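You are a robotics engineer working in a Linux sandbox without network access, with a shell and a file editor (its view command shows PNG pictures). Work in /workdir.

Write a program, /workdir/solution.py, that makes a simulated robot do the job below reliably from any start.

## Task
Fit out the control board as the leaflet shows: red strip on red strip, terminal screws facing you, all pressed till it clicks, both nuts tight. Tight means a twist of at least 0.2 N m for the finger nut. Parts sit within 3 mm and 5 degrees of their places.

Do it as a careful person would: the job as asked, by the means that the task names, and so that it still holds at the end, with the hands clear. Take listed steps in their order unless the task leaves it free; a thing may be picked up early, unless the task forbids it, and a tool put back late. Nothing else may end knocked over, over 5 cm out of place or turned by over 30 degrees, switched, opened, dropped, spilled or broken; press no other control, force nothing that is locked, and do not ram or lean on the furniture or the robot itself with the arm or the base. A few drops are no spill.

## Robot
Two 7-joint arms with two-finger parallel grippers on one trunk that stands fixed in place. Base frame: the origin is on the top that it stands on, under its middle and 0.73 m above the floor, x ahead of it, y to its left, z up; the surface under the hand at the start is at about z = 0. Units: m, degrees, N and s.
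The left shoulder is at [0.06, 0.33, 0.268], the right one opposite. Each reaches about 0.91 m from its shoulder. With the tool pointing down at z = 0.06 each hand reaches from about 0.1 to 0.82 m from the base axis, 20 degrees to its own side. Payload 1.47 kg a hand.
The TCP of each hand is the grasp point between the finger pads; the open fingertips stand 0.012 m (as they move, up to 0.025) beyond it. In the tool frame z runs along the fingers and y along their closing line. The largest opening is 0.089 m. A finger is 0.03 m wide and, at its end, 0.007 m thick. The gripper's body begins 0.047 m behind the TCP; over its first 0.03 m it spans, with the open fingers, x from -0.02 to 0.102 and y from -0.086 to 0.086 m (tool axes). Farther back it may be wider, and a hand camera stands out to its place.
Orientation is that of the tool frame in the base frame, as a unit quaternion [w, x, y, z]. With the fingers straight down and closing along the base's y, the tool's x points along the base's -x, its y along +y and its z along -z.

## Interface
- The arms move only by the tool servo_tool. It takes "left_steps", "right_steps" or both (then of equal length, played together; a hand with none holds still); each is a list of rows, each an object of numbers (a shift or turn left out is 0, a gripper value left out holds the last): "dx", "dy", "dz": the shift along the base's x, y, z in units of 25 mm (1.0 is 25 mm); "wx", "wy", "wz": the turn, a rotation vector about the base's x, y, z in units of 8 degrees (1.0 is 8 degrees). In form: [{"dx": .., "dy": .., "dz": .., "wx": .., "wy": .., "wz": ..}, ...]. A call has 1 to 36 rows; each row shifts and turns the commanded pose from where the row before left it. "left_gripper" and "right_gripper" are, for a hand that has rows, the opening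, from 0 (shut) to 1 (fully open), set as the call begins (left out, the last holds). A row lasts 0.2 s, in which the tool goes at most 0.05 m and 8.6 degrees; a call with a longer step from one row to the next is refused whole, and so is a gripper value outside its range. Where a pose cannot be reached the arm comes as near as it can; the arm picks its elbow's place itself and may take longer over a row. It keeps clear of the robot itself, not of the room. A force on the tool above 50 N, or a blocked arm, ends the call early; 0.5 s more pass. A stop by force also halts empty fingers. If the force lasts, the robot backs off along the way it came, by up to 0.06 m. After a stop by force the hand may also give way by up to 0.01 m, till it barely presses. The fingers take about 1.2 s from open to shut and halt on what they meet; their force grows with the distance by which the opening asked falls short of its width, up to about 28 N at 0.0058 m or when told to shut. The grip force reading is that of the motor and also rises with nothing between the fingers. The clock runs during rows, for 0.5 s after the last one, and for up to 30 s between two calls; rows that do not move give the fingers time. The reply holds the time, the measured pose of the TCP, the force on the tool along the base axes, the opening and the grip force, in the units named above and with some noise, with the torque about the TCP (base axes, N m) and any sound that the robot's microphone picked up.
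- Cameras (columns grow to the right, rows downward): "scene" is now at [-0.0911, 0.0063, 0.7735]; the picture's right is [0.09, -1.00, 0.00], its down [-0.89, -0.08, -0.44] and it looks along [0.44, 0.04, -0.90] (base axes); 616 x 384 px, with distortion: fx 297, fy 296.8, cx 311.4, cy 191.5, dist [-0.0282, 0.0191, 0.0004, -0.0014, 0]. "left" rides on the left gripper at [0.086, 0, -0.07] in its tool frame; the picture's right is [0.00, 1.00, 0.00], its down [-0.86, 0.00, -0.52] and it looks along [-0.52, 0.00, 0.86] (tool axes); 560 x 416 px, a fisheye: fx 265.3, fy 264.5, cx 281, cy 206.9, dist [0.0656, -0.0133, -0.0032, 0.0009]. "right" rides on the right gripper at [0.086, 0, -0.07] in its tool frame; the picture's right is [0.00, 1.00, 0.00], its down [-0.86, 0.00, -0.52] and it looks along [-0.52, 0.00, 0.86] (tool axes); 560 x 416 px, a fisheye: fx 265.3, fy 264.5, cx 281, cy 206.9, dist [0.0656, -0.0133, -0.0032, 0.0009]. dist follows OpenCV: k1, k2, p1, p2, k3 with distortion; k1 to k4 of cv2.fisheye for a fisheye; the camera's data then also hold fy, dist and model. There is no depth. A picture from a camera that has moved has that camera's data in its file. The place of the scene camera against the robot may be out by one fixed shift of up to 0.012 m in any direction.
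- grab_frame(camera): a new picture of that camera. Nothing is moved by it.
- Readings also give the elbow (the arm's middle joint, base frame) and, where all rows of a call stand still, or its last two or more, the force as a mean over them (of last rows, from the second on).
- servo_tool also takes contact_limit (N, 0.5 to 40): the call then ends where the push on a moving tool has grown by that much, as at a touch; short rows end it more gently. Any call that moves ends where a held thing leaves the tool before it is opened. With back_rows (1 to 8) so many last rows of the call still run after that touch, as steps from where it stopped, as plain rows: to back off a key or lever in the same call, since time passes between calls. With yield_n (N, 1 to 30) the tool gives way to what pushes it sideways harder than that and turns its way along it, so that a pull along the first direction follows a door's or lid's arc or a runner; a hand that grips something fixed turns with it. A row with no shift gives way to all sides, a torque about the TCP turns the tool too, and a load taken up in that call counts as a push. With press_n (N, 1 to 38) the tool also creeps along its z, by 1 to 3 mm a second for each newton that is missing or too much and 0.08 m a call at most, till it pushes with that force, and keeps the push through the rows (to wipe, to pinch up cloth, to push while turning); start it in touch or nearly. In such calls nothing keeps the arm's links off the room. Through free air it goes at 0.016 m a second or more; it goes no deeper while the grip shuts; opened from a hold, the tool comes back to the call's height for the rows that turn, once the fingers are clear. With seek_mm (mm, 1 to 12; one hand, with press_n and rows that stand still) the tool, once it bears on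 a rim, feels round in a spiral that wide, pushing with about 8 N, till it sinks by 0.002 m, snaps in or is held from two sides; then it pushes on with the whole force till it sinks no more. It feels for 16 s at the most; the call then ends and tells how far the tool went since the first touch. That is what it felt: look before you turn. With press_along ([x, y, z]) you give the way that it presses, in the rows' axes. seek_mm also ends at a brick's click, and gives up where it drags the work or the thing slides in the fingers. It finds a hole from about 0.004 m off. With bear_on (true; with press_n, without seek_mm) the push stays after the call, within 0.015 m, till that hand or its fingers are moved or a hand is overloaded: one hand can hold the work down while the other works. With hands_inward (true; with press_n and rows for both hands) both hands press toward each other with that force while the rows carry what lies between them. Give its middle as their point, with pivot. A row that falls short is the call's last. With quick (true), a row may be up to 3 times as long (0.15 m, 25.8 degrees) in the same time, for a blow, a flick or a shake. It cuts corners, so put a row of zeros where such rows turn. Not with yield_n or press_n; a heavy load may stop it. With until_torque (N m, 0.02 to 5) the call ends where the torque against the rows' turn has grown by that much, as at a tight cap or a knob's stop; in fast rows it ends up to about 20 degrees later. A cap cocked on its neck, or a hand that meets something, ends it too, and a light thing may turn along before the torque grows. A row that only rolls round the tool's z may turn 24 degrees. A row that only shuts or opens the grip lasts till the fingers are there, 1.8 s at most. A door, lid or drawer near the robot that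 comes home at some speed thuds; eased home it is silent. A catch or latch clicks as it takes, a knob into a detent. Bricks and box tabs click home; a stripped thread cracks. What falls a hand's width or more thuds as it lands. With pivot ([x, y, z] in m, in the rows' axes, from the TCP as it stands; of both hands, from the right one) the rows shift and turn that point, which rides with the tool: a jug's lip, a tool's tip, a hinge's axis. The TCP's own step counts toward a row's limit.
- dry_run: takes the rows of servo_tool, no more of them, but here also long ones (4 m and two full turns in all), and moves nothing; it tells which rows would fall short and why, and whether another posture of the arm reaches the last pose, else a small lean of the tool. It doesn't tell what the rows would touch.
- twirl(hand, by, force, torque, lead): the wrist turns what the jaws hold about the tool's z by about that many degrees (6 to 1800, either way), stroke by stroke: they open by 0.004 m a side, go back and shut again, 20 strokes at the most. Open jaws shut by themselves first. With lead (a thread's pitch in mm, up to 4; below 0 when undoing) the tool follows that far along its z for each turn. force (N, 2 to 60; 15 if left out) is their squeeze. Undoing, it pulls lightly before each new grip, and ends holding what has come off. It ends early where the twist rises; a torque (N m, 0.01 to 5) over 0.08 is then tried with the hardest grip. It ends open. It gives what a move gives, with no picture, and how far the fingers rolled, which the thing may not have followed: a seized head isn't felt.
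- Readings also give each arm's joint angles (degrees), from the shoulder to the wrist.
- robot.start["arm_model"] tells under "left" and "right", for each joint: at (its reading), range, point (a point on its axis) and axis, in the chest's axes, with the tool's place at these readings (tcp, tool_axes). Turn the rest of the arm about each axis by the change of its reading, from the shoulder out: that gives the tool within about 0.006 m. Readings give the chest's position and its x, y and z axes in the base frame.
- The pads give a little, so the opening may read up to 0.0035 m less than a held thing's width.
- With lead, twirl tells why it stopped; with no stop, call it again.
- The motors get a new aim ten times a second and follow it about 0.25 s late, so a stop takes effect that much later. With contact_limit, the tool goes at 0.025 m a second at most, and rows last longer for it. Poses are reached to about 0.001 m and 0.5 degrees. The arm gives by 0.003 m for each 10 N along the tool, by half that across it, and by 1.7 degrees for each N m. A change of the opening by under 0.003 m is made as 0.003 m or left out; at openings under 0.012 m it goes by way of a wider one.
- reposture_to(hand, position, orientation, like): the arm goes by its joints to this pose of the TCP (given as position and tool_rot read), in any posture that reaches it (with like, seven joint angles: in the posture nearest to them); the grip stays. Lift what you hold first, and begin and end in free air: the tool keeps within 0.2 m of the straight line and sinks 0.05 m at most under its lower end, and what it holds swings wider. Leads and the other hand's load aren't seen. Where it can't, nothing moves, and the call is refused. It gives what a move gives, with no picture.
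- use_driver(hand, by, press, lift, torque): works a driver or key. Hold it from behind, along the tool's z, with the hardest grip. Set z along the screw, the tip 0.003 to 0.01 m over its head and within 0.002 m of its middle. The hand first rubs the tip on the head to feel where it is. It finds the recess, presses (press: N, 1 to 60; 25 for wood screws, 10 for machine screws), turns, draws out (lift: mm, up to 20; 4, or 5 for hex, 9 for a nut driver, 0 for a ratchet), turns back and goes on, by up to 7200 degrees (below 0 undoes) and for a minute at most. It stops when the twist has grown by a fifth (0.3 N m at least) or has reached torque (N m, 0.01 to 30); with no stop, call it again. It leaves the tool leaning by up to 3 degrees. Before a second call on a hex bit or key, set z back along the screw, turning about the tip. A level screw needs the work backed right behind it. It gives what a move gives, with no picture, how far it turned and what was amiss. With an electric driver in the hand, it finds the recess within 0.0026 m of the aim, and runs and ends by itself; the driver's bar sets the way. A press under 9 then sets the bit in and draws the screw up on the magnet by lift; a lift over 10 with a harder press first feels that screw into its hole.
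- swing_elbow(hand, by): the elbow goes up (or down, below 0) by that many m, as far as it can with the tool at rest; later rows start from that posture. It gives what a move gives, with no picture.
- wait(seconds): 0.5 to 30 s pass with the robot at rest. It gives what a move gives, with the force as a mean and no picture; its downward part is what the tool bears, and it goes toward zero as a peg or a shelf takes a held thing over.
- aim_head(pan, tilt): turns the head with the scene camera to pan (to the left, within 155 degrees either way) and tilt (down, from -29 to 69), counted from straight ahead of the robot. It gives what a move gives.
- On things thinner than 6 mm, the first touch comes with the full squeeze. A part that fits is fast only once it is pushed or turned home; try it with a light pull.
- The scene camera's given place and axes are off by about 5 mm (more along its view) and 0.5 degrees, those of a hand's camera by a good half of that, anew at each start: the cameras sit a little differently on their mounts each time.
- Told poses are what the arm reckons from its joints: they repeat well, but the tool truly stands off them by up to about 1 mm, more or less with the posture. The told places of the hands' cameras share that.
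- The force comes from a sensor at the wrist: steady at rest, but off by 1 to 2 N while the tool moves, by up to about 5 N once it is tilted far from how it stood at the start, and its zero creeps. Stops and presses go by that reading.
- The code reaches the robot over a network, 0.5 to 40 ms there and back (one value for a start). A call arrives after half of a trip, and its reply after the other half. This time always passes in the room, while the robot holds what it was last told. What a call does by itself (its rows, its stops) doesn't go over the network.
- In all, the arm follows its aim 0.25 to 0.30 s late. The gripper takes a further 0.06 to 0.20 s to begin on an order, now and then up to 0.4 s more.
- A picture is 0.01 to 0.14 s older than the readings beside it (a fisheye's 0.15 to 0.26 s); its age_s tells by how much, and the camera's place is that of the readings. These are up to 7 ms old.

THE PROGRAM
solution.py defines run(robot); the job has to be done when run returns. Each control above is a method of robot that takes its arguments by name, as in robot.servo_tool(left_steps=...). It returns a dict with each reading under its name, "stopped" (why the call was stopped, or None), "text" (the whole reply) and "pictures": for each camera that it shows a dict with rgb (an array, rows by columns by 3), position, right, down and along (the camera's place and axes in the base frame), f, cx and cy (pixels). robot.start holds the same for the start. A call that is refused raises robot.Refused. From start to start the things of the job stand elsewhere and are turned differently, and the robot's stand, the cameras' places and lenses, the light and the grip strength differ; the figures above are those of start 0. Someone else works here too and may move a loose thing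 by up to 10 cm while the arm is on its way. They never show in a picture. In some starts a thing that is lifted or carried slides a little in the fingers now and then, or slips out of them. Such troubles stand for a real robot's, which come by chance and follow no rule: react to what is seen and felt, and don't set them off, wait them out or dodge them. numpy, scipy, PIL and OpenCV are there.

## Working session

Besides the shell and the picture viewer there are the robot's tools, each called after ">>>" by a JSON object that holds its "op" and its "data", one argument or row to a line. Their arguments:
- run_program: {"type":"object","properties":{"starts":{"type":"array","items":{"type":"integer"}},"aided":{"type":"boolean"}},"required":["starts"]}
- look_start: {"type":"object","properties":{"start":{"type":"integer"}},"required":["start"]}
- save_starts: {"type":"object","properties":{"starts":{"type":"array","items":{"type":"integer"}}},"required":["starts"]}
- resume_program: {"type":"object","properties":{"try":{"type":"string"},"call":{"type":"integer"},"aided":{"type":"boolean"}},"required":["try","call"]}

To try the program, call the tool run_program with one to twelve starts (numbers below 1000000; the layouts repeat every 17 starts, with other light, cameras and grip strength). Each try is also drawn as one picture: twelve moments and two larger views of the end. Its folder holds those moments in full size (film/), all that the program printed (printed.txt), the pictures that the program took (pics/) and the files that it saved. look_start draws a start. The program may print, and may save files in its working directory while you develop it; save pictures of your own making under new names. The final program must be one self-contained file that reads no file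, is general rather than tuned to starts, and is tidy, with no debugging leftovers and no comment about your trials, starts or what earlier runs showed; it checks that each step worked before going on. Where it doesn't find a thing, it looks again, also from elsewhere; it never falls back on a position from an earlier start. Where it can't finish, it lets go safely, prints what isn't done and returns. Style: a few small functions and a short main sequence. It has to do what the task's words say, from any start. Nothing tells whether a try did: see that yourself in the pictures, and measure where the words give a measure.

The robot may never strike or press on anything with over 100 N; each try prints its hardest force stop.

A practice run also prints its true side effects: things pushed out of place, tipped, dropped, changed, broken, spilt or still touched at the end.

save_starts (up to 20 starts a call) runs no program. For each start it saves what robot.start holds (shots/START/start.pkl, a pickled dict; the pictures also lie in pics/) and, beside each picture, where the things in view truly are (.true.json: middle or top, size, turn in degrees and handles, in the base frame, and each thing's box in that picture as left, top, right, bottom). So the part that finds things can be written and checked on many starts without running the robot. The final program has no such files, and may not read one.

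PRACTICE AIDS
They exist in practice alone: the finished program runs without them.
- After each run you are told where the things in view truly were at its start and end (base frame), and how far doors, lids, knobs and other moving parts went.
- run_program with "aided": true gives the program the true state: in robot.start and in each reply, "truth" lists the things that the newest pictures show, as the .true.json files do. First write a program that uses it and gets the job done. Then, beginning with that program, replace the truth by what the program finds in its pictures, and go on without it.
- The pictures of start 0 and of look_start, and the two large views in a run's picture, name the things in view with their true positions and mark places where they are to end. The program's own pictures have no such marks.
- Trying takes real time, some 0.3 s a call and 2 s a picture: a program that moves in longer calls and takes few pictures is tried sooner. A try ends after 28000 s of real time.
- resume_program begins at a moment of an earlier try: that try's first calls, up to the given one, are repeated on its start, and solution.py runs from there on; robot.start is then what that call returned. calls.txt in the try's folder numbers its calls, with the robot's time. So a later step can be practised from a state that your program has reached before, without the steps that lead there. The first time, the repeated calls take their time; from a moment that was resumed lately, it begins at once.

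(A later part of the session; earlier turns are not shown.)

View /workdir/v/a.png

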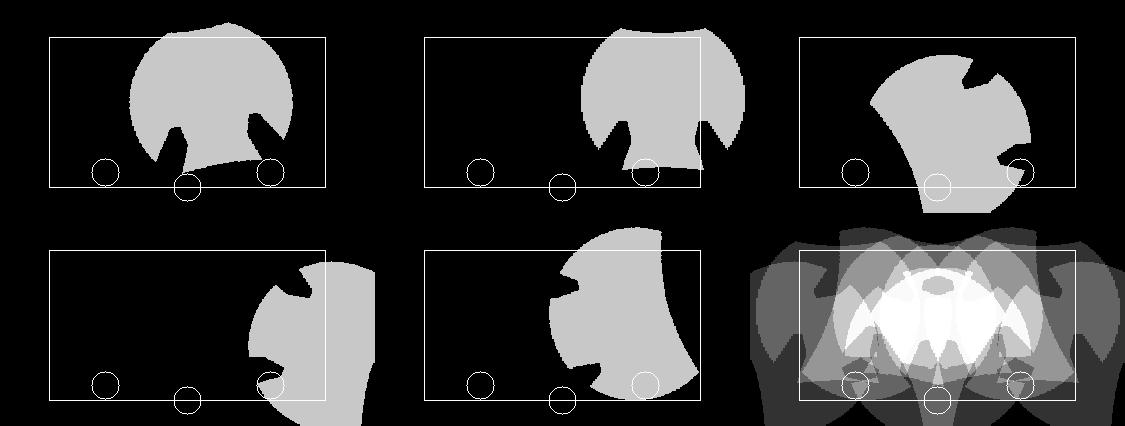

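```bash
cd /workdir/dev; ls; wc -l src/*.py; cat src/a_geom.py src/b_models.py
```

```text
base.py
base2.py
board.json
boardposes.pkl
cal0.pkl
cal0left.pkl
cal0right.pkl
cam.py
corr.pkl
corr0.npy
corr0left.npy
corr0right.npy
e1.py
e2.py
e3.py
e4.py
f_board.py
f_board2.py
f_cal.py
f_parts.py
h.py
kin.py
lib.py
mk.sh
mv.py
old
sheet.py
src
t1.py
t2.py
t3.py
t_ba.py
t_fing.py
t_ho.py
t_kin.py
t_nut.py
t_top.py
  123 src/a_geom.py
  144 src/b_models.py
  243 src/c_view.py
  243 src/d_arm.py
  753 total
import functools
import itertools
import math
from dataclasses import dataclass

import cv2
import numpy as np
from scipy.spatial.transform import Rotation

MM = 0.001
X, Y, Z = np.eye(3)
inv, norm = np.linalg.inv, np.linalg.norm


# ---------------------------------------------------------------- poses (4 x 4 matrices)

def pose(axes=np.eye(3), place=(0, 0, 0)):
    matrix = np.eye(4)
    matrix[:3, :3], matrix[:3, 3] = axes, place
    return matrix


def shift(x=0.0, y=0.0, z=0.0):
    return pose(place=(x, y, z))


def turn(axis, degrees):
    return pose(cv2.Rodrigues(math.radians(degrees) * axis)[0])


def nudge(six):
    """Pose from a shift (mm) and a rotation vector (degrees)."""
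    return pose(cv2.Rodrigues(np.radians(six[3:]).astype(float))[0], np.asarray(six[:3]) * MM)


def offset(start, end):
    """Shift (mm) and rotation vector (degrees) from one pose to another, in the first one's axes."""
    step = inv(start) @ end
    return np.r_[step[:3, 3] / MM, np.degrees(Rotation.from_matrix(step[:3, :3]).as_rotvec())]


def carry(matrix, points):
    return np.asarray(points) @ matrix[:3, :3].T + matrix[:3, 3]


def about(point, motion):
    """The same motion, with its turn made round a point."""
    return shift(*point) @ motion @ shift(*-np.asarray(point))


def unit(vector):
    return vector / norm(vector, axis=-1, keepdims=True)


def bearing(vector):
    return math.degrees(math.atan2(vector[1], vector[0]))


def wrap(degrees):
    return (degrees + 180) % 360 - 180


def pointing_down(place, camera_side, pitch=0):
    """Tool pose with the fingers down and the camera toward a bearing; a pitch raises the camera."""
    return shift(*place) @ turn(Z, camera_side + 180) @ turn(Y, 180 + pitch)


# ---------------------------------------------------------------- solid models (sizes in mm)

@dataclass
class Solid:
    """A convex body: its corners, and its faces as rows of outward normal and minus distance."""
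    material: str
    corners: np.ndarray
    planes: np.ndarray

    def moved(self, matrix):
        return Solid(self.material, carry(matrix, self.corners), self.planes @ inv(matrix))

    def points(self, spacing):
        """A grid of points over the faces of the solid's bounding box."""
        axes = [np.linspace(low, high, 2 + int((high - low) / spacing))
                for low, high in zip(self.corners.min(0), self.corners.max(0))]
        grid = np.stack(np.meshgrid(*axes), -1).reshape(-1, 3)
        return grid[((grid == grid.min(0)) | (grid == grid.max(0))).any(1)]


def prism(material, outline, low, high):
    outline = np.asarray(outline, float) * MM
    normals = unit(np.cross(np.c_[np.roll(outline, -1, 0) - outline, 0 * outline[:, 0]], Z))
    sides = np.c_[normals, -(normals[:, :2] * outline).sum(1)]
    corners = np.array([[x, y, z * MM] for z in (low, high) for x, y in outline])
    return Solid(material, corners, np.vstack([sides, [0, 0, 1, -high * MM], [0, 0, -1, low * MM]]))


def box(material, length, width, low, high, x=0, y=0):
    outline = np.array([[-1, -1], [1, -1], [1, 1], [-1, 1]]) * [length / 2, width / 2]
    return prism(material, outline + [x, y], low, high)


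def rod(material, diameter, low, high, x=0, y=0, sides=16):
    angles = np.arange(sides) * 2 * np.pi / sides
    return prism(material, np.c_[np.cos(angles), np.sin(angles)] * diameter / 2 + [x, y], low, high)


def walls(material, length, width, wall, low, high, x=0, y=0):
    """The four walls round a rectangular pocket, by their outer size."""
    return ([box(material, length, wall, low, high, x, y + side * (width - wall) / 2) for side in (-1, 1)]
            + [box(material, wall, width, low, high, x + side * (length - wall) / 2, y) for side in (-1, 1)])


class Shape:
    """Solids in one frame. Faces of one material that look the same way share a tint."""

    def __init__(self, solids):
        self.solids = solids
        self.corners = np.vstack([solid.corners for solid in solids])
        self.middle = (self.corners.min(0) + self.corners.max(0)) / 2
        self.radius = norm(self.corners - self.middle, axis=1).max()
        index = {}
        self.tints = [np.array([index.setdefault((solid.material, *np.round(plane[:3] * 0.9)), len(index))
                                for plane in solid.planes]) for solid in solids]
        self.materials = [key[0] for key in index]


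# ---------------------------------------------------------------- the kit
# A part's frame lies in the middle of its foot, with the axes that it has when fitted. The board's
# frame lies under its middle, x away from the robot and y to the left.

PCB_TOP, SOCKET_TOP, RAIL_TOP, STUD_TOP = 11.6, 19.6, 15.6, 55
DRIVER_SOCKETS = [(34, y) for y in (70, 42, 14, -14, -42, -70)]
RADIO_SOCKET = (-6, -42)
FUSE_SOCKETS = [(-36, y) for y in (72, 46, 20)]
TERMINAL_SOCKETS = [(-40, y) for y in (-14, -42, -70)]
STUDS = [(34, 96), (34, -96)]


def board_shape():
    def header(x, y, row):
        return (walls('red', 21.8, 4.4, 1.25, PCB_TOP, SOCKET_TOP, x, y + row)
                + walls('black', 21.8, 4.4, 1.25, PCB_TOP, SOCKET_TOP, x, y - row)
                + [box('black', 21.8, 2 * row - 4.4, PCB_TOP, SOCKET_TOP, x, y)])

    solids = [box('purple', 138, 211.5, 0, 8), box('pcb', 127, 178, 8, PCB_TOP),
              box('metal', 12, 14, PCB_TOP, 17.1, -2.2, 79), *header(*RADIO_SOCKET, 8.89)]
    for side, stud in zip((1, -1), STUDS):
        solids += [box('purple', 132, 17, 8, RAIL_TOP, 0, side * 97.5), box('purple', 2.5, 178, 8, 13.7, side * 64.7),
                   rod('metal', 5.4, RAIL_TOP, STUD_TOP - 1, *stud, sides=8)]
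    for (x, y), label in zip(DRIVER_SOCKETS, ['blue'] * 4 + ['gold'] * 2):
        solids += [*header(x, y, 6.35), rod('white', 6.7, 17.5, 17.8, 53.9, y, sides=8),
                   box(label, 6.5, 16, PCB_TOP, PCB_TOP + 0.1, 17.3, y)]
    for (x, y), label in zip(FUSE_SOCKETS, ('red', 'blue', 'yellow')):
        solids += [*walls('black', 21, 7.6, 2.2, PCB_TOP, 20.1, x, y),
                   box(label, 8.6, 18.2, PCB_TOP, PCB_TOP + 0.1, -53.9, y)]
    for x, y in TERMINAL_SOCKETS:
        solids += walls('green', 11, 18, 1.6, PCB_TOP, SOCKET_TOP, x, y)
    return Shape(solids)


def tray_shape():
    """The grey plate with empty pockets that lies beside the board."""
    return Shape([box('grey', 89, 145, 0, 4)] + [wall for y in (-50, 0, 50) for wall in (
        walls('grey', 21, 7.6, 2.2, 4, 12, -25, y) + walls('grey', 11, 18, 1.6, 4, 12, 28, y))])


def module_solids(row, material):
    solids = [box(material, 20.2, 2 * row - 2.4, 8.2, 10.3)]
    for side, strip in ((1, 'red'), (-1, 'black')):
        solids += [box(strip, 20.2, 2.4, 6.1, 10.3, 0, side * row)]
        solids += [box('pin', 0.7, 0.7, 0, 10.6, 2.54 * x, side * row) for x in np.arange(-3.5, 4)]
    return solids


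def driver_shape(colour):
    fins = [box(colour, 1.25, 10.1, 12.4, 23, 2.57 * x) for x in np.arange(-2.5, 3)]
    return Shape(module_solids(6.35, 'black') + [box(colour, 14.1, 10.1, 10.3, 12.4)] + fins)


def radio_shape():
    return Shape(module_solids(8.89, 'blue') + [box('metal', 13.3, 12.9, 10.3, 13.6, 2.2)])


def fuse_shape(colour):
    return Shape([box(colour, 18.3, 4, 6.5, 17), box(colour, 19, 5.1, 17, 18.9)]
                 + [box('metal', 5, 0.7, 0, 6.5, x) for x in (-4.6, 4.6)])


def terminal_shape():
    screws = [rod('screw', 4.6, 0, 6.3, -15.3, y, sides=8).moved(turn(Y, 90) @ turn(X, 180)) for y in (-3.9, 3.9)]
    holes = [box('black', 4.4, 4.4, 20.6, 20.7, -0.4, y) for y in (-3.9, 3.9)]
    return Shape([box('green', 12.3, 15, 7.9, 20.6), box('green', 6.7, 14.1, 0, 7.9)] + screws + holes)


def ring_shape(colour, diameter, height):
    return Shape([rod(colour, diameter, 0, height), rod('hole', 6.9, -0.05, height + 0.05)])


def bridge_shape():
    corner = np.array([[22, 100.7], [20.4, 104.4], [16.7, 106]])
    outline = np.vstack([corner, corner[::-1] * [-1, 1], -corner, corner[::-1] * [1, -1]])
    return Shape([prism('grey', outline, 0, 3.8)] + [rod('hole', 7.3, 3.8, 3.9, 0, y) for _, y in STUDS]
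                 + [solid for y in (-41, 0, 41)
                    for solid in (box('black', 40.2, 40.2, 3.8, 13.1, 0, y), rod('white', 12.3, 13.1, 13.5, 0, y))])


@dataclass(eq=False)
class Kind:
    name: str
    shape: Shape
    colour: str      # the material by which it is spotted
    rests: list      # the turns from upright in which it lies still, the commonest first
    twins: list      # the turns that leave it as it was
    held_at: float   # height of the fingertips over its foot while it is fitted, mm
    across: tuple    # the axes along which the fingers may close then

    def resting(self, rest, yaw=0):
        """Its pose when it lies on z = 0 with its middle over the origin."""
        turned = turn(Z, yaw) @ rest
        return shift(*-carry(turned, self.shape.middle)[:2], -carry(turned, self.shape.corners)[:, 2].min()) @ turned


UPRIGHT, OVERTURNED, HALF_TURN = pose(), turn(X, 180), turn(Z, 180)
ROUND = [turn(Z, angle) for angle in range(0, 360, 30)]
BOARD, TRAY = board_shape(), tray_shape()
BLUE_DRIVER, GOLD_DRIVER = (
    Kind(f'{colour} driver', driver_shape(colour), colour,
         [turn(X, 102), turn(X, -102), UPRIGHT, OVERTURNED, turn(Y, 103), turn(Y, -103)], [UPRIGHT], 13, (Y,))
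    for colour in ('blue', 'gold'))
RADIO = Kind('radio module', radio_shape(), 'blue',
             [UPRIGHT, OVERTURNED, turn(X, 80), turn(X, -80), turn(Y, 80), turn(Y, -80)], [UPRIGHT], 6.8, (X, Y))
FUSES = [Kind(f'{amps} A fuse', fuse_shape(colour), colour, [turn(X, 88), turn(Y, 88)], [UPRIGHT, HALF_TURN], 13, (Y,))
         for amps, colour in ((10, 'red'), (15, 'blue'), (20, 'yellow'))]
TERMINAL = Kind('terminal block', terminal_shape(), 'green',
                [turn(Y, -90), turn(Y, 90), turn(X, 90), turn(X, -90), UPRIGHT, OVERTURNED], [UPRIGHT], 14, (X, Y))
PILLAR = Kind('pillar', ring_shape('orange', 14, 26), 'orange', [UPRIGHT, turn(X, 90)], ROUND, 14, (X,))
BRIDGE = Kind('fan bridge', bridge_shape(), 'grey', [UPRIGHT], [UPRIGHT, HALF_TURN], 1, (X,))
NUT = Kind('finger nut', ring_shape('black', 25.7, 12.5), 'black', [UPRIGHT, turn(X, 90)], ROUND, 4, (X,))
KINDS = [BLUE_DRIVER, GOLD_DRIVER, RADIO, *FUSES, TERMINAL, PILLAR, BRIDGE, NUT]


# ---------------------------------------------------------------- the gripper (tool frame)

FULL_OPENING = 0.0888
CAMERA_MOUNT = shift(0.086, 0, -0.07) @ turn(Y, -31.15) @ turn(Z, 90)
PALM = [box('white', 50, 130, -70, -47), box('white', 76, 130, -140, -70), box('black', 65, 50, -110, -47, 72),
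        box('black', 40, 50, -130, -72, -50), box('white', 90, 90, -300, -140)]


def fingertip(opening):
    """How far the fingertips stand beyond the TCP; they swing forward as they shut."""
    return math.sqrt(0.055 ** 2 - (opening / 2 - 0.00894) ** 2) - 0.03004


@functools.lru_cache(maxsize=None)
def finger_shape(opening):
    end, gap = fingertip(opening) / MM, opening / MM / 2
    return Shape([box('black', width, outer - inner, end - back, end - front, 0, side * (gap + (inner + outer) / 2))
                  for side in (-1, 1) for width, inner, outer, front, back in (
                      (30, 0, 6.6, 0, 36), (15, 2, 12.6, 11, 42), (24, 4, 21, 37, 60), (22, 15, 45, 48, 65))])


@functools.lru_cache(maxsize=None)
def finger_points(opening):
    return np.vstack([solid.points(2.5 * MM) for solid in finger_shape(opening).solids])


PALM_POINTS = np.vstack([solid.points(15 * MM) for solid in PALM])
```

```bash
cd /workdir/dev; cat src/c_view.py
```

```text
# ---------------------------------------------------------------- colours

WOOD = np.array([190.0, 150.0, 105.0])
PALETTE = {  # how the materials look once a picture is balanced on the table's wood
    'wood': [WOOD * shade for shade in (0.3, 0.45, 0.7, 1, 1.25)] + [(205, 178, 148)],
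    'blue': [(12, 20, 55), (25, 50, 115), (45, 90, 180), (85, 125, 205)],
    'gold': [(65, 35, 6), (125, 75, 12), (200, 135, 25)],
    'yellow': [(90, 70, 5), (160, 130, 10), (230, 190, 25), (235, 205, 90)],
    'orange': [(90, 35, 8), (160, 68, 15), (225, 112, 28), (235, 140, 70)],
    'red': [(55, 10, 8), (120, 20, 18), (205, 35, 32), (225, 85, 80)],
    'green': [(12, 45, 15), (30, 95, 40), (60, 155, 78), (105, 185, 120)],
    'pcb': [(15, 45, 25), (32, 85, 50), (95, 125, 100), (190, 195, 185)],
    'purple': [(45, 28, 75), (100, 68, 160), (150, 125, 200)],
    'black': [(8, 7, 6), (22, 20, 18), (45, 43, 42), (85, 82, 82)],
    'hole': [(8, 6, 5), (35, 18, 10), (85, 62, 40)],
    'pin': [(45, 35, 15), (125, 100, 45), (225, 195, 105)],
    'grey': [(95, 92, 86), (140, 138, 132), (185, 182, 176)],
    'white': [(160, 155, 148), (215, 210, 203), (250, 248, 242)],
    'metal': [(55, 53, 48), (105, 103, 98), (170, 166, 160), (240, 236, 230)],
    'screw': [(55, 53, 48), (105, 98, 80), (170, 160, 140), (240, 236, 230)],
}


@functools.lru_cache(maxsize=None)
def colour_table(material):
    """For every colour, in steps of four, how unlike the material it is (0 to 1)."""
    def features(rgb):
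        level = rgb.max(-1) + 25
        return np.stack([(rgb[:, 0] - rgb[:, 1]) / level / 0.065, (rgb[:, 1] - rgb[:, 2]) / level / 0.085,
                         np.log(level) / 0.3], -1)

    colours = features(np.indices((64, 64, 64)).reshape(3, -1).T * 4.0 + 2)
    apart = np.min([((colours - shade) ** 2).sum(1) for shade in features(np.array(PALETTE[material], float))], 0)
    return (apart / (apart + 6)).reshape(64, 64, 64).astype(np.float32)


def balance(rgb):
    """Channel gains that give the wood in a picture its usual colour."""
    pixels = rgb[::3, ::3].reshape(-1, 3).astype(float) + 1
    tone = np.log(pixels[:, :2] / pixels[:, 1:])
    usual = np.log(WOOD[:2] / WOOD[1:])
    for spread in (0.2, 0.12, 0.08):
        wooden = (norm(tone - usual, axis=1) < spread) & (pixels[:, 0] > 70)
        if wooden.sum() < 200:
            return np.ones(3)
        usual = np.median(tone[wooden], 0)
    return WOOD / np.median(pixels[wooden], 0)


# ---------------------------------------------------------------- pictures and model fitting

PALM_ROW, LENS_CIRCLE, LENS_BLUR, EDGE_NOISE = 358, 290, 0.75, 12.0

class View:
    """A picture with its camera (x to the right, y down, z ahead) and the hand that carries it."""

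    def __init__(self, picture, camera, tool=None, opening=0.0):
        self.rgb = (picture['rgb'] * balance(picture['rgb'])).astype(np.float32)
        self.camera, self.tool = camera, tool
        self.fingers = [] if tool is None else [(finger_shape(round(opening, 4)), tool)]
        self.focal = np.array([picture['f'], picture['fy']])
        self.centre = np.array([picture['cx'], picture['cy']])
        self.fisheye, self.dist = picture['model'] == 'fisheye', picture['dist']

    def pixels(self, points):
        x, y, z = np.moveaxis(carry(inv(self.camera), points), -1, 0)
        aside = np.hypot(x, y) + 1e-9
        ray = np.arctan2(aside, z) if self.fisheye else np.minimum(aside / np.maximum(z, 1e-6), 1.5)
        bent = ray * np.polyval([*self.dist[:4 if self.fisheye else 2][::-1], 1], ray * ray)
        return np.stack([x, y], -1) * (bent / aside)[..., None] * self.focal + self.centre

    def sample(self, points):
        """The colours at a grid of points, and where the picture holds them."""
        pixels = self.pixels(points).astype(np.float32)
        height, width = self.rgb.shape[:2]
        inside = ((pixels > 2) & (pixels < [width - 3, PALM_ROW if self.fisheye else height - 3])).all(-1)
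        if self.fisheye:
            inside &= norm(pixels - self.centre, axis=-1) < LENS_CIRCLE
        return cv2.remap(self.rgb, pixels, None, cv2.INTER_CUBIC), inside


class Patch:
    """An undistorted square cut from a view round a point, seen square on to an axis or to the line of sight."""

    def __init__(self, view, point, radius, axis=None, pitch=0.0, hiding=None):
        self.view, self.point = view, np.asarray(point, float)
        sight = self.point - view.camera[:3, 3]
        ahead = unit(sight) if axis is None else axis * np.sign(axis @ sight)
        right = unit(np.cross(np.cross(ahead, view.camera[:3, 0]), ahead))
        self.camera = pose(np.c_[right, np.cross(ahead, right), ahead], view.camera[:3, 3])
        self.size = int(2 * radius / max(pitch, norm(sight) / view.focal[0]))
        self.pitch = 2 * radius / self.size
        self.rgb, self.usable = view.sample(self.points())
        hidden = self.render(view.fingers if hiding is None else hiding)[0] > 0
        self.usable &= ~grow(hidden, 2 if hiding is None else 0)

    def ticks(self, fine=1):
        """The slopes of the rays through the columns and through the rows."""
        steps = ((np.arange(self.size * fine) + 0.5) / fine - self.size / 2) * self.pitch
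        x, y, z = carry(inv(self.camera), self.point)
        return np.float32((x + steps) / z), np.float32((y + steps) / z)

    def points(self):
        rays = np.dstack([*np.meshgrid(*self.ticks()), np.ones((self.size, self.size))])
        return carry(self.camera, rays * carry(inv(self.camera), self.point)[2])

    @functools.lru_cache(maxsize=64)
    def unlike(self, material):
        return colour_table(material)[tuple(np.clip(self.rgb / 4, 0, 63).astype(int).transpose(2, 0, 1))]

    def materials(self, items, fine=1):
        """For each material that (shape, pose) pairs would show, the share of each pixel that it covers."""
        names = np.array(['wood'] + [name for shape, _ in items for name in shape.materials])
        tints = self.render(items, fine)[0]
        return {name: cv2.resize(np.float32(names == name)[tints], (self.size,) * 2, interpolation=cv2.INTER_AREA)
                for name in set(names)}

    def render(self, items, fine=1):
        """The tint (0 for none) and the inverse depth that (shape, pose) pairs give each pixel."""
        columns, rows = self.ticks(fine)
        tints, nearness = np.zeros((len(rows),) * 2, np.int32), np.zeros((len(rows),) * 2, np.float32)
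        first = 1
        for shape, placed in items:
            ahead = inv(self.camera) @ placed
            back = inv(ahead)
            for solid, tint in zip(shape.solids, shape.tints):
                corners = carry(ahead, solid.corners)
                flat = corners[:, :2] / np.maximum(corners[:, 2:], 1e-4)
                (x0, y0), (x1, y1) = flat.min(0), flat.max(0)
                (left, right), (top, bottom) = columns.searchsorted((x0, x1)), rows.searchsorted((y0, y1))
                if left == right or top == bottom:
                    continue
                planes = solid.planes @ back
                front = planes[:, 3] > 0
                a, b, c = (planes[:, :3] / -(planes[:, 3:] + 1e-12)).T.astype(np.float32)[..., None, None]
                meet = (a * columns[left:right] + c) + b * rows[top:bottom, None]
                entries, window = meet[front], np.s_[top:bottom, left:right]
                entry = entries.min(0, initial=1e6)
                seen = (entry >= meet[~front].max(0)) & (entry > nearness[window]) & front.any()
                if seen.any():
                    nearness[window][seen] = entry[seen]
                    tints[window][seen] = first + tint[front][entries[:, seen].argmin(0)]
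            first += len(shape.materials)
        return tints, nearness


def blur(image, sigma):
    return cv2.GaussianBlur(image, (0, 0), sigma).reshape(image.shape)


def grow(mask, pixels):
    return cv2.dilate(mask.astype(np.uint8), np.ones((2 * pixels + 1,) * 2, np.uint8)) > 0


def compare(patch, scenes, sigma):
    """Least-squares terms for the edges of the first scene; each further scene is one step of a variable."""
    fine, size = (1 if sigma > 2 else 2 if patch.size > 130 else 3), patch.size

    def band(image, extra):
        soft = blur(image.astype(np.float32) * patch.usable[..., None], math.hypot(sigma, extra))
        return (soft - blur(soft, 2 + 2 * sigma)).reshape(size * size, -1)

    tints = [patch.render(scene, fine)[0] for scene in scenes]
    used, index = np.unique(tints[0], return_inverse=True)
    cell = np.arange(size * fine) // fine
    cover = np.bincount(((cell[:, None] * size + cell) * len(used) + index).ravel(), minlength=size * size * len(used))
    basis, seen = band(cover.reshape(size, size, -1) / fine ** 2, LENS_BLUR), band(patch.rgb, 0)
    clear = np.float32(~grow(~patch.usable, 2)).ravel()
    weight = clear
    for _ in range(2):
        solve = np.linalg.solve(basis.T @ (basis * weight[:, None]) + 0.01 * np.eye(len(used)), basis.T * weight)
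        colours = solve @ seen
        error = seen - basis @ colours
        misfit = (error ** 2).sum(1) / EDGE_NOISE ** 2
        weight = clear / (1 + misfit)
    palette = np.tile(np.median(colours, 0), (max(t.max() for t in tints) + 1, 1)).astype(np.float32)
    palette[used] = colours
    drawn = [band(cv2.resize(palette[t], (size, size), interpolation=cv2.INTER_AREA), LENS_BLUR) for t in tints]
    slopes = np.array([image - drawn[0] for image in drawn[1:]]).reshape(-1, size * size, 3)
    slopes = (slopes - basis @ (solve @ slopes)).reshape(-1, size * size * 3)
    weighted = slopes * np.repeat(weight, 3) / (EDGE_NOISE * 4 * sigma) ** 2
    gain = (clear * (np.log1p((seen ** 2).sum(1) / EDGE_NOISE ** 2) - np.log1p(misfit))).sum()
    return weighted @ slopes.T, weighted @ error.ravel(), gain


def fit(patches, scene, steps, leeway, sigmas=(2.5, 1.5, 1.0, 0.7, 0.7)):
    """Variables, starting from zero, at which scene(variables, view) matches the edges in the patches."""
    steps, values = np.asarray(steps, float), np.zeros(len(steps))
    for number, sigma in enumerate(sigmas):
        moves = np.diag(steps * sigma * (-1) ** number)
        terms = [compare(patch, [scene(values + move, patch.view) for move in (0 * steps, *moves)], sigma)
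                 for patch in patches]
        curvature, slope, gain = (sum(term) for term in zip(*terms))
        prior = moves / leeway
        values = values + 1.3 * moves @ np.linalg.solve(curvature + prior @ prior, slope - prior @ (values / leeway))
    return values, gain


def refine(patches, items, pivot, leeway, sigmas=(2.5, 1.5, 1.0, 0.7, 0.7), fixed=()):
    """The motion that brings (shape, pose) pairs onto their edges; leeway (mm, degrees) is in the pivot's frame."""
    free = np.flatnonzero(leeway)
    step = min(patch.pitch for patch in patches) / MM * 0.7
    steps = np.repeat([step, math.degrees(step * MM / min(items[0][0].radius, patches[0].size * step * MM))], 3)

    def motion(values):
        return pivot @ nudge(np.bincount(free, values, 6)) @ inv(pivot)

    values, gain = fit(patches, lambda values, view: [(shape, motion(values) @ at) for shape, at in items] + list(fixed),
                       steps[free], np.array(leeway, float)[free], sigmas)
    return motion(values), gain


def search(patch, shape, poses, background=(), slide=1.0):
    """Slides each pose over the patch by colour. Gives (match, score, pose), the best score first: the score is
    the area (mm2) that the shape explains better than the background, the match the share that looks right."""
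    behind = patch.materials(background)
    plain = np.min([patch.unlike(name) + ~grow(cover > 0, 2) * (0.2 if name == 'wood' else 1)
                    for name, cover in behind.items()], 0)
    room = patch.size // 4
    foreign = np.maximum(plain - np.min([patch.unlike(name) for name in set(shape.materials)], 0), 0)
    merits = {name: (plain - patch.unlike(name)) * patch.usable for name in set(shape.materials)}
    merits = {name: np.pad(merit, room) for name, merit in {**merits, 'wood': -foreign * patch.usable}.items()}
    found = []
    for placed in poses:
        covers = patch.materials([(shape, placed)], 2)
        body = covers['wood'] < 1
        if not body.any():
            continue
        covers['wood'] = np.float32(grow(body, 2 + round(3 * MM / patch.pitch)) & ~grow(body, 1))
        left, top, width, height = cv2.boundingRect(np.uint8(covers['wood'] + body))
        covers = {name: cover[top:top + height, left:left + width] for name, cover in covers.items() if cover.any()}
        scores = sum(cv2.matchTemplate(merits[name], cover, cv2.TM_CCORR) for name, cover in covers.items())
        moves = (np.indices(scores.shape)[::-1].transpose(1, 2, 0) - [left + room, top + room]) * patch.pitch
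        row, column = np.unravel_index(np.argmax(scores - 1e9 * (norm(moves, axis=-1) > slide + MM)), scores.shape)
        window = np.s_[row:row + height, column:column + width]
        seen = {name: cover * np.pad(patch.usable, room)[window] for name, cover in covers.items() if name != 'wood'}
        wrong = sum((cover * np.pad(patch.unlike(name), room)[window]).sum() for name, cover in seen.items())
        match = 1 - wrong / max(sum(cover.sum() for cover in seen.values()), 1e-3)
        found.append((match, scores[row, column] * (patch.pitch / MM) ** 2,
                      shift(*patch.camera[:3, :2] @ moves[row, column]) @ placed))
    return sorted(found, key=lambda entry: -entry[1])
```

```bash
cd /workdir/dev; cat src/d_arm.py; cat lib.py mk.sh
```

```text
# ---------------------------------------------------------------- what stands on the table

class Trouble(Exception):
    """A step didn't work out; the message says how."""


class Terrain:
    """A height map of the fixed things, and a map of where loose things lie, in cells of 1 mm."""
    CORNER, CELLS = np.array([-0.15, -0.85]), (1000, 1700)
    LOOSE_HEIGHT = 0.028

    def __init__(self):
        self.heights = np.zeros(self.CELLS, np.float32)
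        self.loose = np.zeros(self.CELLS, bool)
        self.add(Shape([rod('grey', 104, 0, 125), box('black', 130, 60, 0, 125), box('black', 130, 56, 0, 800, -45)]
                       + [rod('white', diameter, 0, height, 60, y) for y in (-330, 330)
                          for diameter, height in ((130, 14), (100, 360))]), pose())

    def cells(self, points):
        return tuple(np.clip(np.rint((points[..., axis] - self.CORNER[axis]) / MM).astype(int), 0, size - 1)
                     for axis, size in enumerate(self.CELLS))

    def add(self, shape, placed):
        layer = np.zeros_like(self.heights)
        for corners in sorted((carry(placed, solid.corners) for solid in shape.solids), key=lambda c: c[:, 2].max()):
            outline = cv2.convexHull(np.int32(self.cells(corners)[::-1]).T.copy())
            cv2.fillConvexPoly(layer, outline, float(corners[:, 2].max()))
        self.raise_to(layer)

    def raise_to(self, layer):
        self.heights = np.maximum(self.heights, layer)
        self.wide = cv2.dilate(self.heights, cv2.getStructuringElement(cv2.MORPH_ELLIPSE, (19, 19)))

    def clearance(self, points, wide=False):
        """The least height of the points over the fixed things, or over anything within 9 mm of them."""
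        return (points[:, 2] - (self.wide if wide else self.heights)[self.cells(points)]).min()

    def crowding(self, points):
        """How many of the points may be inside loose things."""
        return np.count_nonzero(self.loose[self.cells(points)] & (points[:, 2] < self.LOOSE_HEIGHT))


# ---------------------------------------------------------------- the arms

LINKS = [(0, 0, 0), (0, 0, 0.293), (0.0525, 0, 0), (-0.0775, 0, 0.3425), (0, 0, 0), (-0.076, 0, 0), (0, 0, 0.247)]
EASY_LOW, EASY_HIGH = np.array([-130, -75, -1, 50, -95, 15, -150]), np.array([130, 85, 1, 172, 95, 135, 150])


class Link:
    """The robot's controls, with the latest readings."""

    def __init__(self, robot):
        self.robot, self.readings = robot, robot.start

    def call(self, control, **arguments):
        try:
            self.readings = getattr(self.robot, control)(**arguments)
        except self.robot.Refused as refusal:
            raise Trouble(f'{control} was refused: {refusal}') from refusal
        return self.readings

    def picture(self, camera):
        picture = self.robot.grab_frame(camera=camera)['pictures'][camera]
        axes = Rotation.from_matrix(np.c_[picture['right'], picture['down'], picture['along']]).as_matrix()
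        return picture, pose(axes, picture['position'])


class Arm:
    def __init__(self, link, side, terrain):
        self.link, self.side, self.terrain = link, side, terrain
        self.sign = 1 if side == 'right' else -1
        self.shoulder = np.array([0.06, -0.33 * self.sign, 0.268])
        self.home = pointing_down((0.27, -0.58 * self.sign, 0.33), -50 * self.sign)
        self.eye = CAMERA_MOUNT
        self.other = None
        self.load = None  # the kind of part in the fingers and its pose in the tool frame

    def reading(self, name):
        return np.array(self.link.readings[f'{self.side}_{name}'], float)

    @property
    def tool(self):
        return pose(Rotation.from_quat(np.roll(self.reading('tool_rot'), -1)).as_matrix(), self.reading('position'))

    @property
    def opening(self):
        return float(self.reading('opening'))

    def look(self):
        picture, camera = self.link.picture(self.side)
        tool = pose((camera @ inv(CAMERA_MOUNT))[:3, :3], self.reading('position'))
        return View(picture, tool @ self.eye, tool, self.opening)

    # --- kinematics

    def chain(self, joints):
        """The tool's pose and the places of the joints."""
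        frame, places = shift(*self.shoulder), []
        for number, (angle, link) in enumerate(zip(joints, LINKS)):
            frame = frame @ turn(Y if number % 2 else Z * self.sign, angle) @ shift(*link)
            places.append(frame[:3, 3])
        return frame @ HALF_TURN, places

    def posture(self, tool):
        """The elbow-up joint angles for a tool pose, or None where they would be awkward."""
        along = tool[:3, 2]
        wrist = tool[:3, 3] - 0.247 * along - self.shoulder
        upper, lower = math.hypot(0.293, 0.0525), math.hypot(0.3425, 0.0775)
        forearm = unit(wrist)
        for _ in range(30):
            aside = unit(forearm - along * (forearm @ along))
            target = wrist - 0.076 * aside
            span = min(max(norm(target), 0.1), upper + lower - 0.005)
            swing = math.atan2(target[1], target[0])
            lift = (math.acos(target[2] / norm(target)) - math.atan2(0.0525, 0.293)
                    - math.acos((upper ** 2 + span ** 2 - lower ** 2) / (2 * upper * span)))
            bend = (math.pi + math.atan2(0.0525, 0.293) + math.atan2(0.0775, 0.3425)
                    - math.acos((upper ** 2 + lower ** 2 - span ** 2) / (2 * upper * lower)))
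            before, slope = forearm, lift + bend
            forearm = np.array([math.sin(slope) * math.cos(swing), math.sin(slope) * math.sin(swing), math.cos(slope)])
            if norm(forearm - before) < 1e-3:
                break
        hinge, wrist_hinge = np.array([-math.sin(swing), math.cos(swing), 0]), np.cross(forearm, along)
        roll = math.atan2(np.cross(hinge, wrist_hinge) @ forearm, hinge @ wrist_hinge)
        spin = math.atan2(np.cross(aside, tool[:3, 0]) @ along, aside @ tool[:3, 0])
        joints = np.degrees([swing * self.sign, lift, 0, bend, roll * self.sign,
                             math.acos(np.clip(forearm @ along, -1, 1)), spin * self.sign])
        reached = norm(forearm - before) < 1e-3 and span == norm(target)
        return joints if reached and (joints >= EASY_LOW).all() and (joints <= EASY_HIGH).all() else None

    def strain(self, tool, opening=0.02):
        """How awkward it is to hold the palm and the links at a pose; infinite where that can't be done."""
        joints = self.posture(tool)
        if joints is None or self.terrain.clearance(self.bulk(joints), wide=True) < 0.004:
            return math.inf
        return (((2 * joints - EASY_LOW - EASY_HIGH) / (EASY_HIGH - EASY_LOW)) ** 4).sum()

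    def balls(self, joints):
        """Balls (x, y, z, radius) that enclose the links and the palm."""
        tool, places = self.chain(joints)
        line = [self.shoulder * [1, 1, 0.3], self.shoulder, places[2], places[3], places[5], carry(tool, -0.12 * Z)]
        links = np.vstack([np.linspace(a, b, 4, endpoint=False) for a, b in zip(line, line[1:])])
        palm = carry(tool, [(0, -0.035, -0.09), (0, 0.035, -0.09), (0.075, 0, -0.08), (0, 0, -0.03)])
        return np.vstack([np.c_[links, np.repeat([0.06, 0.075, 0.065, 0.055, 0.05], 4)],
                          np.c_[palm, [0.05, 0.05, 0.04, 0.035]]])

    def bulk(self, joints):
        """Points on the palm, the wrist and the forearm."""
        balls = self.balls(joints)[10:20]
        shell = unit(np.array([step for step in itertools.product((-1, 0, 1), (-1, 0, 1), (-1, 0)) if any(step)], float))
        return np.vstack([carry(self.chain(joints)[0], PALM_POINTS),
                          (balls[:, None, :3] + balls[:, None, 3:] * shell).reshape(-1, 3)])

    def gap_to(self, joints, other_joints):
        mine, theirs = self.balls(joints), self.other.balls(other_joints)
        return (norm(mine[:, None, :3] - theirs[:, :3], axis=-1) - mine[:, 3:] - theirs[:, 3]).min()

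    def can_pass(self, joints):
        """Whether the arm, with its fingers and load, stays well clear of everything in this posture."""
        tool = self.chain(joints)[0]
        points = carry(tool, finger_points(round(self.opening, 3))[::3])
        if self.load:
            kind, grip = self.load
            points = np.vstack([points, *(carry(tool @ grip, solid.points(8 * MM)) for solid in kind.shape.solids[:2])])
        return (points[:, 2].min() > Terrain.LOOSE_HEIGHT + 0.005 and self.terrain.clearance(points, wide=True) > 0.01
                and self.terrain.clearance(self.bulk(joints), wide=True) > 0.004
                and self.gap_to(joints, self.other.reading('joint angles')) > 0)

    # --- motion

    def servo(self, rows, opening=None, **options):
        if opening is not None:
            options[f'{self.side}_gripper'] = float(np.clip(opening / FULL_OPENING, 0, 1))
        return self.link.call('servo_tool', **{f'{self.side}_steps': rows}, **options)

    def rows_to(self, goal, step=0.03):
        move = goal[:3, 3] - self.tool[:3, 3]
        spin = self.tool[:3, :3] @ offset(self.tool, goal)[3:]
        count = min(math.ceil(max(norm(move) / step, norm(spin) / 7, 1)), 32)
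        return [dict(zip(('dx', 'dy', 'dz', 'wx', 'wy', 'wz'), np.r_[move / 0.025, spin / 8] / count))] * count

    def glide(self, goal, settle=2, step=0.03, **options):
        """A straight move through free air."""
        stopped = self.servo(self.rows_to(goal, step) + [{}] * settle, **options)['stopped']
        error = offset(self.tool, goal)
        if stopped or norm(error[:3]) > 5 or norm(error[3:]) > 4:
            raise Trouble(f'the {self.side} hand fell short: {stopped or "out of reach"}')

    def settle_at(self, goal, within=0.15):
        """A short straight move, repeated until it is exact (mm)."""
        for _ in range(4):
            self.glide(goal)
            error = offset(self.tool, goal)
            if norm(error[:3]) < within and norm(error[3:]) < within:
                break

    def feel_to(self, goal, limit=4.0, step=0.004):
        """A slow straight move that ends at a touch; tells how far (m) it stayed short."""
        self.servo(self.rows_to(goal, step), contact_limit=limit)
        return norm(self.tool[:3, 3] - goal[:3, 3])

    def set_opening(self, opening):
        self.servo([{}], opening)

    def route(self, start, joints, goal):
        """The lowest clear way: straight up, across by the joints, straight down. Gives the two corners."""
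        for rise in (0, 0.015, 0.03, 0.05, 0.08, 0.12, 0.18, 0.25, 0.32):
            level = min(start[2, 3], goal[2, 3]) + rise
            up, over = (shift(z=max(level - end[2, 3], 0)) @ end for end in (start, goal))
            first, last = joints if level <= start[2, 3] else self.posture(up), self.posture(over)
            if first is not None and last is not None and all(
                    map(self.can_pass, np.linspace(first, last, 2 + int(np.abs(last - first).max() / 4)))):
                return up, over
        return None

    def travel(self, goal, settle=2):
        """Goes to a pose in free air, round whatever is in the way."""
        way = self.route(self.tool, self.reading('joint angles'), goal)
        if way is None:
            stop = pointing_down(self.shoulder + (0.27, 0, 0.06), 0)
            if not (self.route(self.tool, self.reading('joint angles'), stop) and self.route(stop, self.posture(stop), goal)):
                raise Trouble(f'the {self.side} hand finds no clear way')
            self.travel(stop, settle=0)
            return self.travel(goal, settle)
        up, over = way
        if up[2, 3] > self.tool[2, 3] + MM:
            self.glide(up, settle=0)
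        joints = self.posture(over)
        if np.abs(joints - self.reading('joint angles')).max() > 12:
            reply = self.link.call('reposture_to', hand=self.side, position=over[:3, 3].tolist(), like=joints.tolist(),
                                   orientation=np.roll(Rotation.from_matrix(over[:3, :3]).as_quat(), 1).tolist())
            if reply['stopped']:
                raise Trouble(f'the {self.side} hand was stopped: {reply["stopped"]}')
        elif over[2, 3] > goal[2, 3] + MM:
            self.glide(over, settle=0)
        if settle or norm(offset(self.tool, goal)) > 3:
            self.glide(goal, settle)

    def park(self):
        if norm(offset(self.tool, self.home)) > 10:
            self.travel(self.home, settle=0)
import pickle,time,glob,os,sys,json
for _f in sorted(glob.glob('/workdir/dev/src/*.py')): exec(compile(open(_f).read(),_f,'exec'))
np.set_printoptions(precision=3,suppress=True,linewidth=200); cv2.setNumThreads(1)
class FakeRobot:
    Refused=Exception
    def __init__(s,start): s.start=start
def fake(s=0):
    link=Link(FakeRobot(pickle.load(open(f'/workdir/shots/{s}/start.pkl','rb')))); t=Terrain(); L,R=Arm(link,'left',t),Arm(link,'right',t); L.other,R.other=R,L; return L,R
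def overlay(P,items,scale=4,edges=True):
    im=np.clip(cv2.resize(P.rgb*(.5+.5*P.usable[...,None]).astype(np.float32),None,fx=scale,fy=scale,interpolation=cv2.INTER_CUBIC),0,255); im=(255*(im/255)**.8).astype(np.uint8)[:,:,::-1].copy()
    if edges and items:
        t=P.render(items,scale)[0]; e=(t!=np.roll(t,1,0))|(t!=np.roll(t,1,1)); im[e]=(im[e]*.35+np.array([255,255,0])*.65)
    return im
def label(im,t,size=None):
    if size: im=cv2.resize(im,(size,size),interpolation=cv2.INTER_AREA if im.shape[0]>size else cv2.INTER_LINEAR)
    for i,l in enumerate(t.split('\n')):
        cv2.putText(im,l,(3,14+15*i),0,.45,(0,0,0),3); cv2.putText(im,l,(3,14+15*i),0,.45,(255,255,255),1)
    return im
def tile(ims,out,cols,size=None):
    size=size or max(i.shape[0] for i in ims); ims=[cv2.resize(i,(size,size),interpolation=cv2.INTER_AREA if i.shape[0]>size else cv2.INTER_LINEAR) for i in ims]
    while len(ims)%cols: ims.append(ims[0]*0)
    cv2.imwrite('/workdir/v/'+out,np.vstack([np.hstack(ims[i:i+cols]) for i in range(0,len(ims),cols)]))
#!/bin/bash
# usage: mk.sh [extra dev files]
cd /workdir/dev; cat src/*.py "$@" > ../solution.py
```

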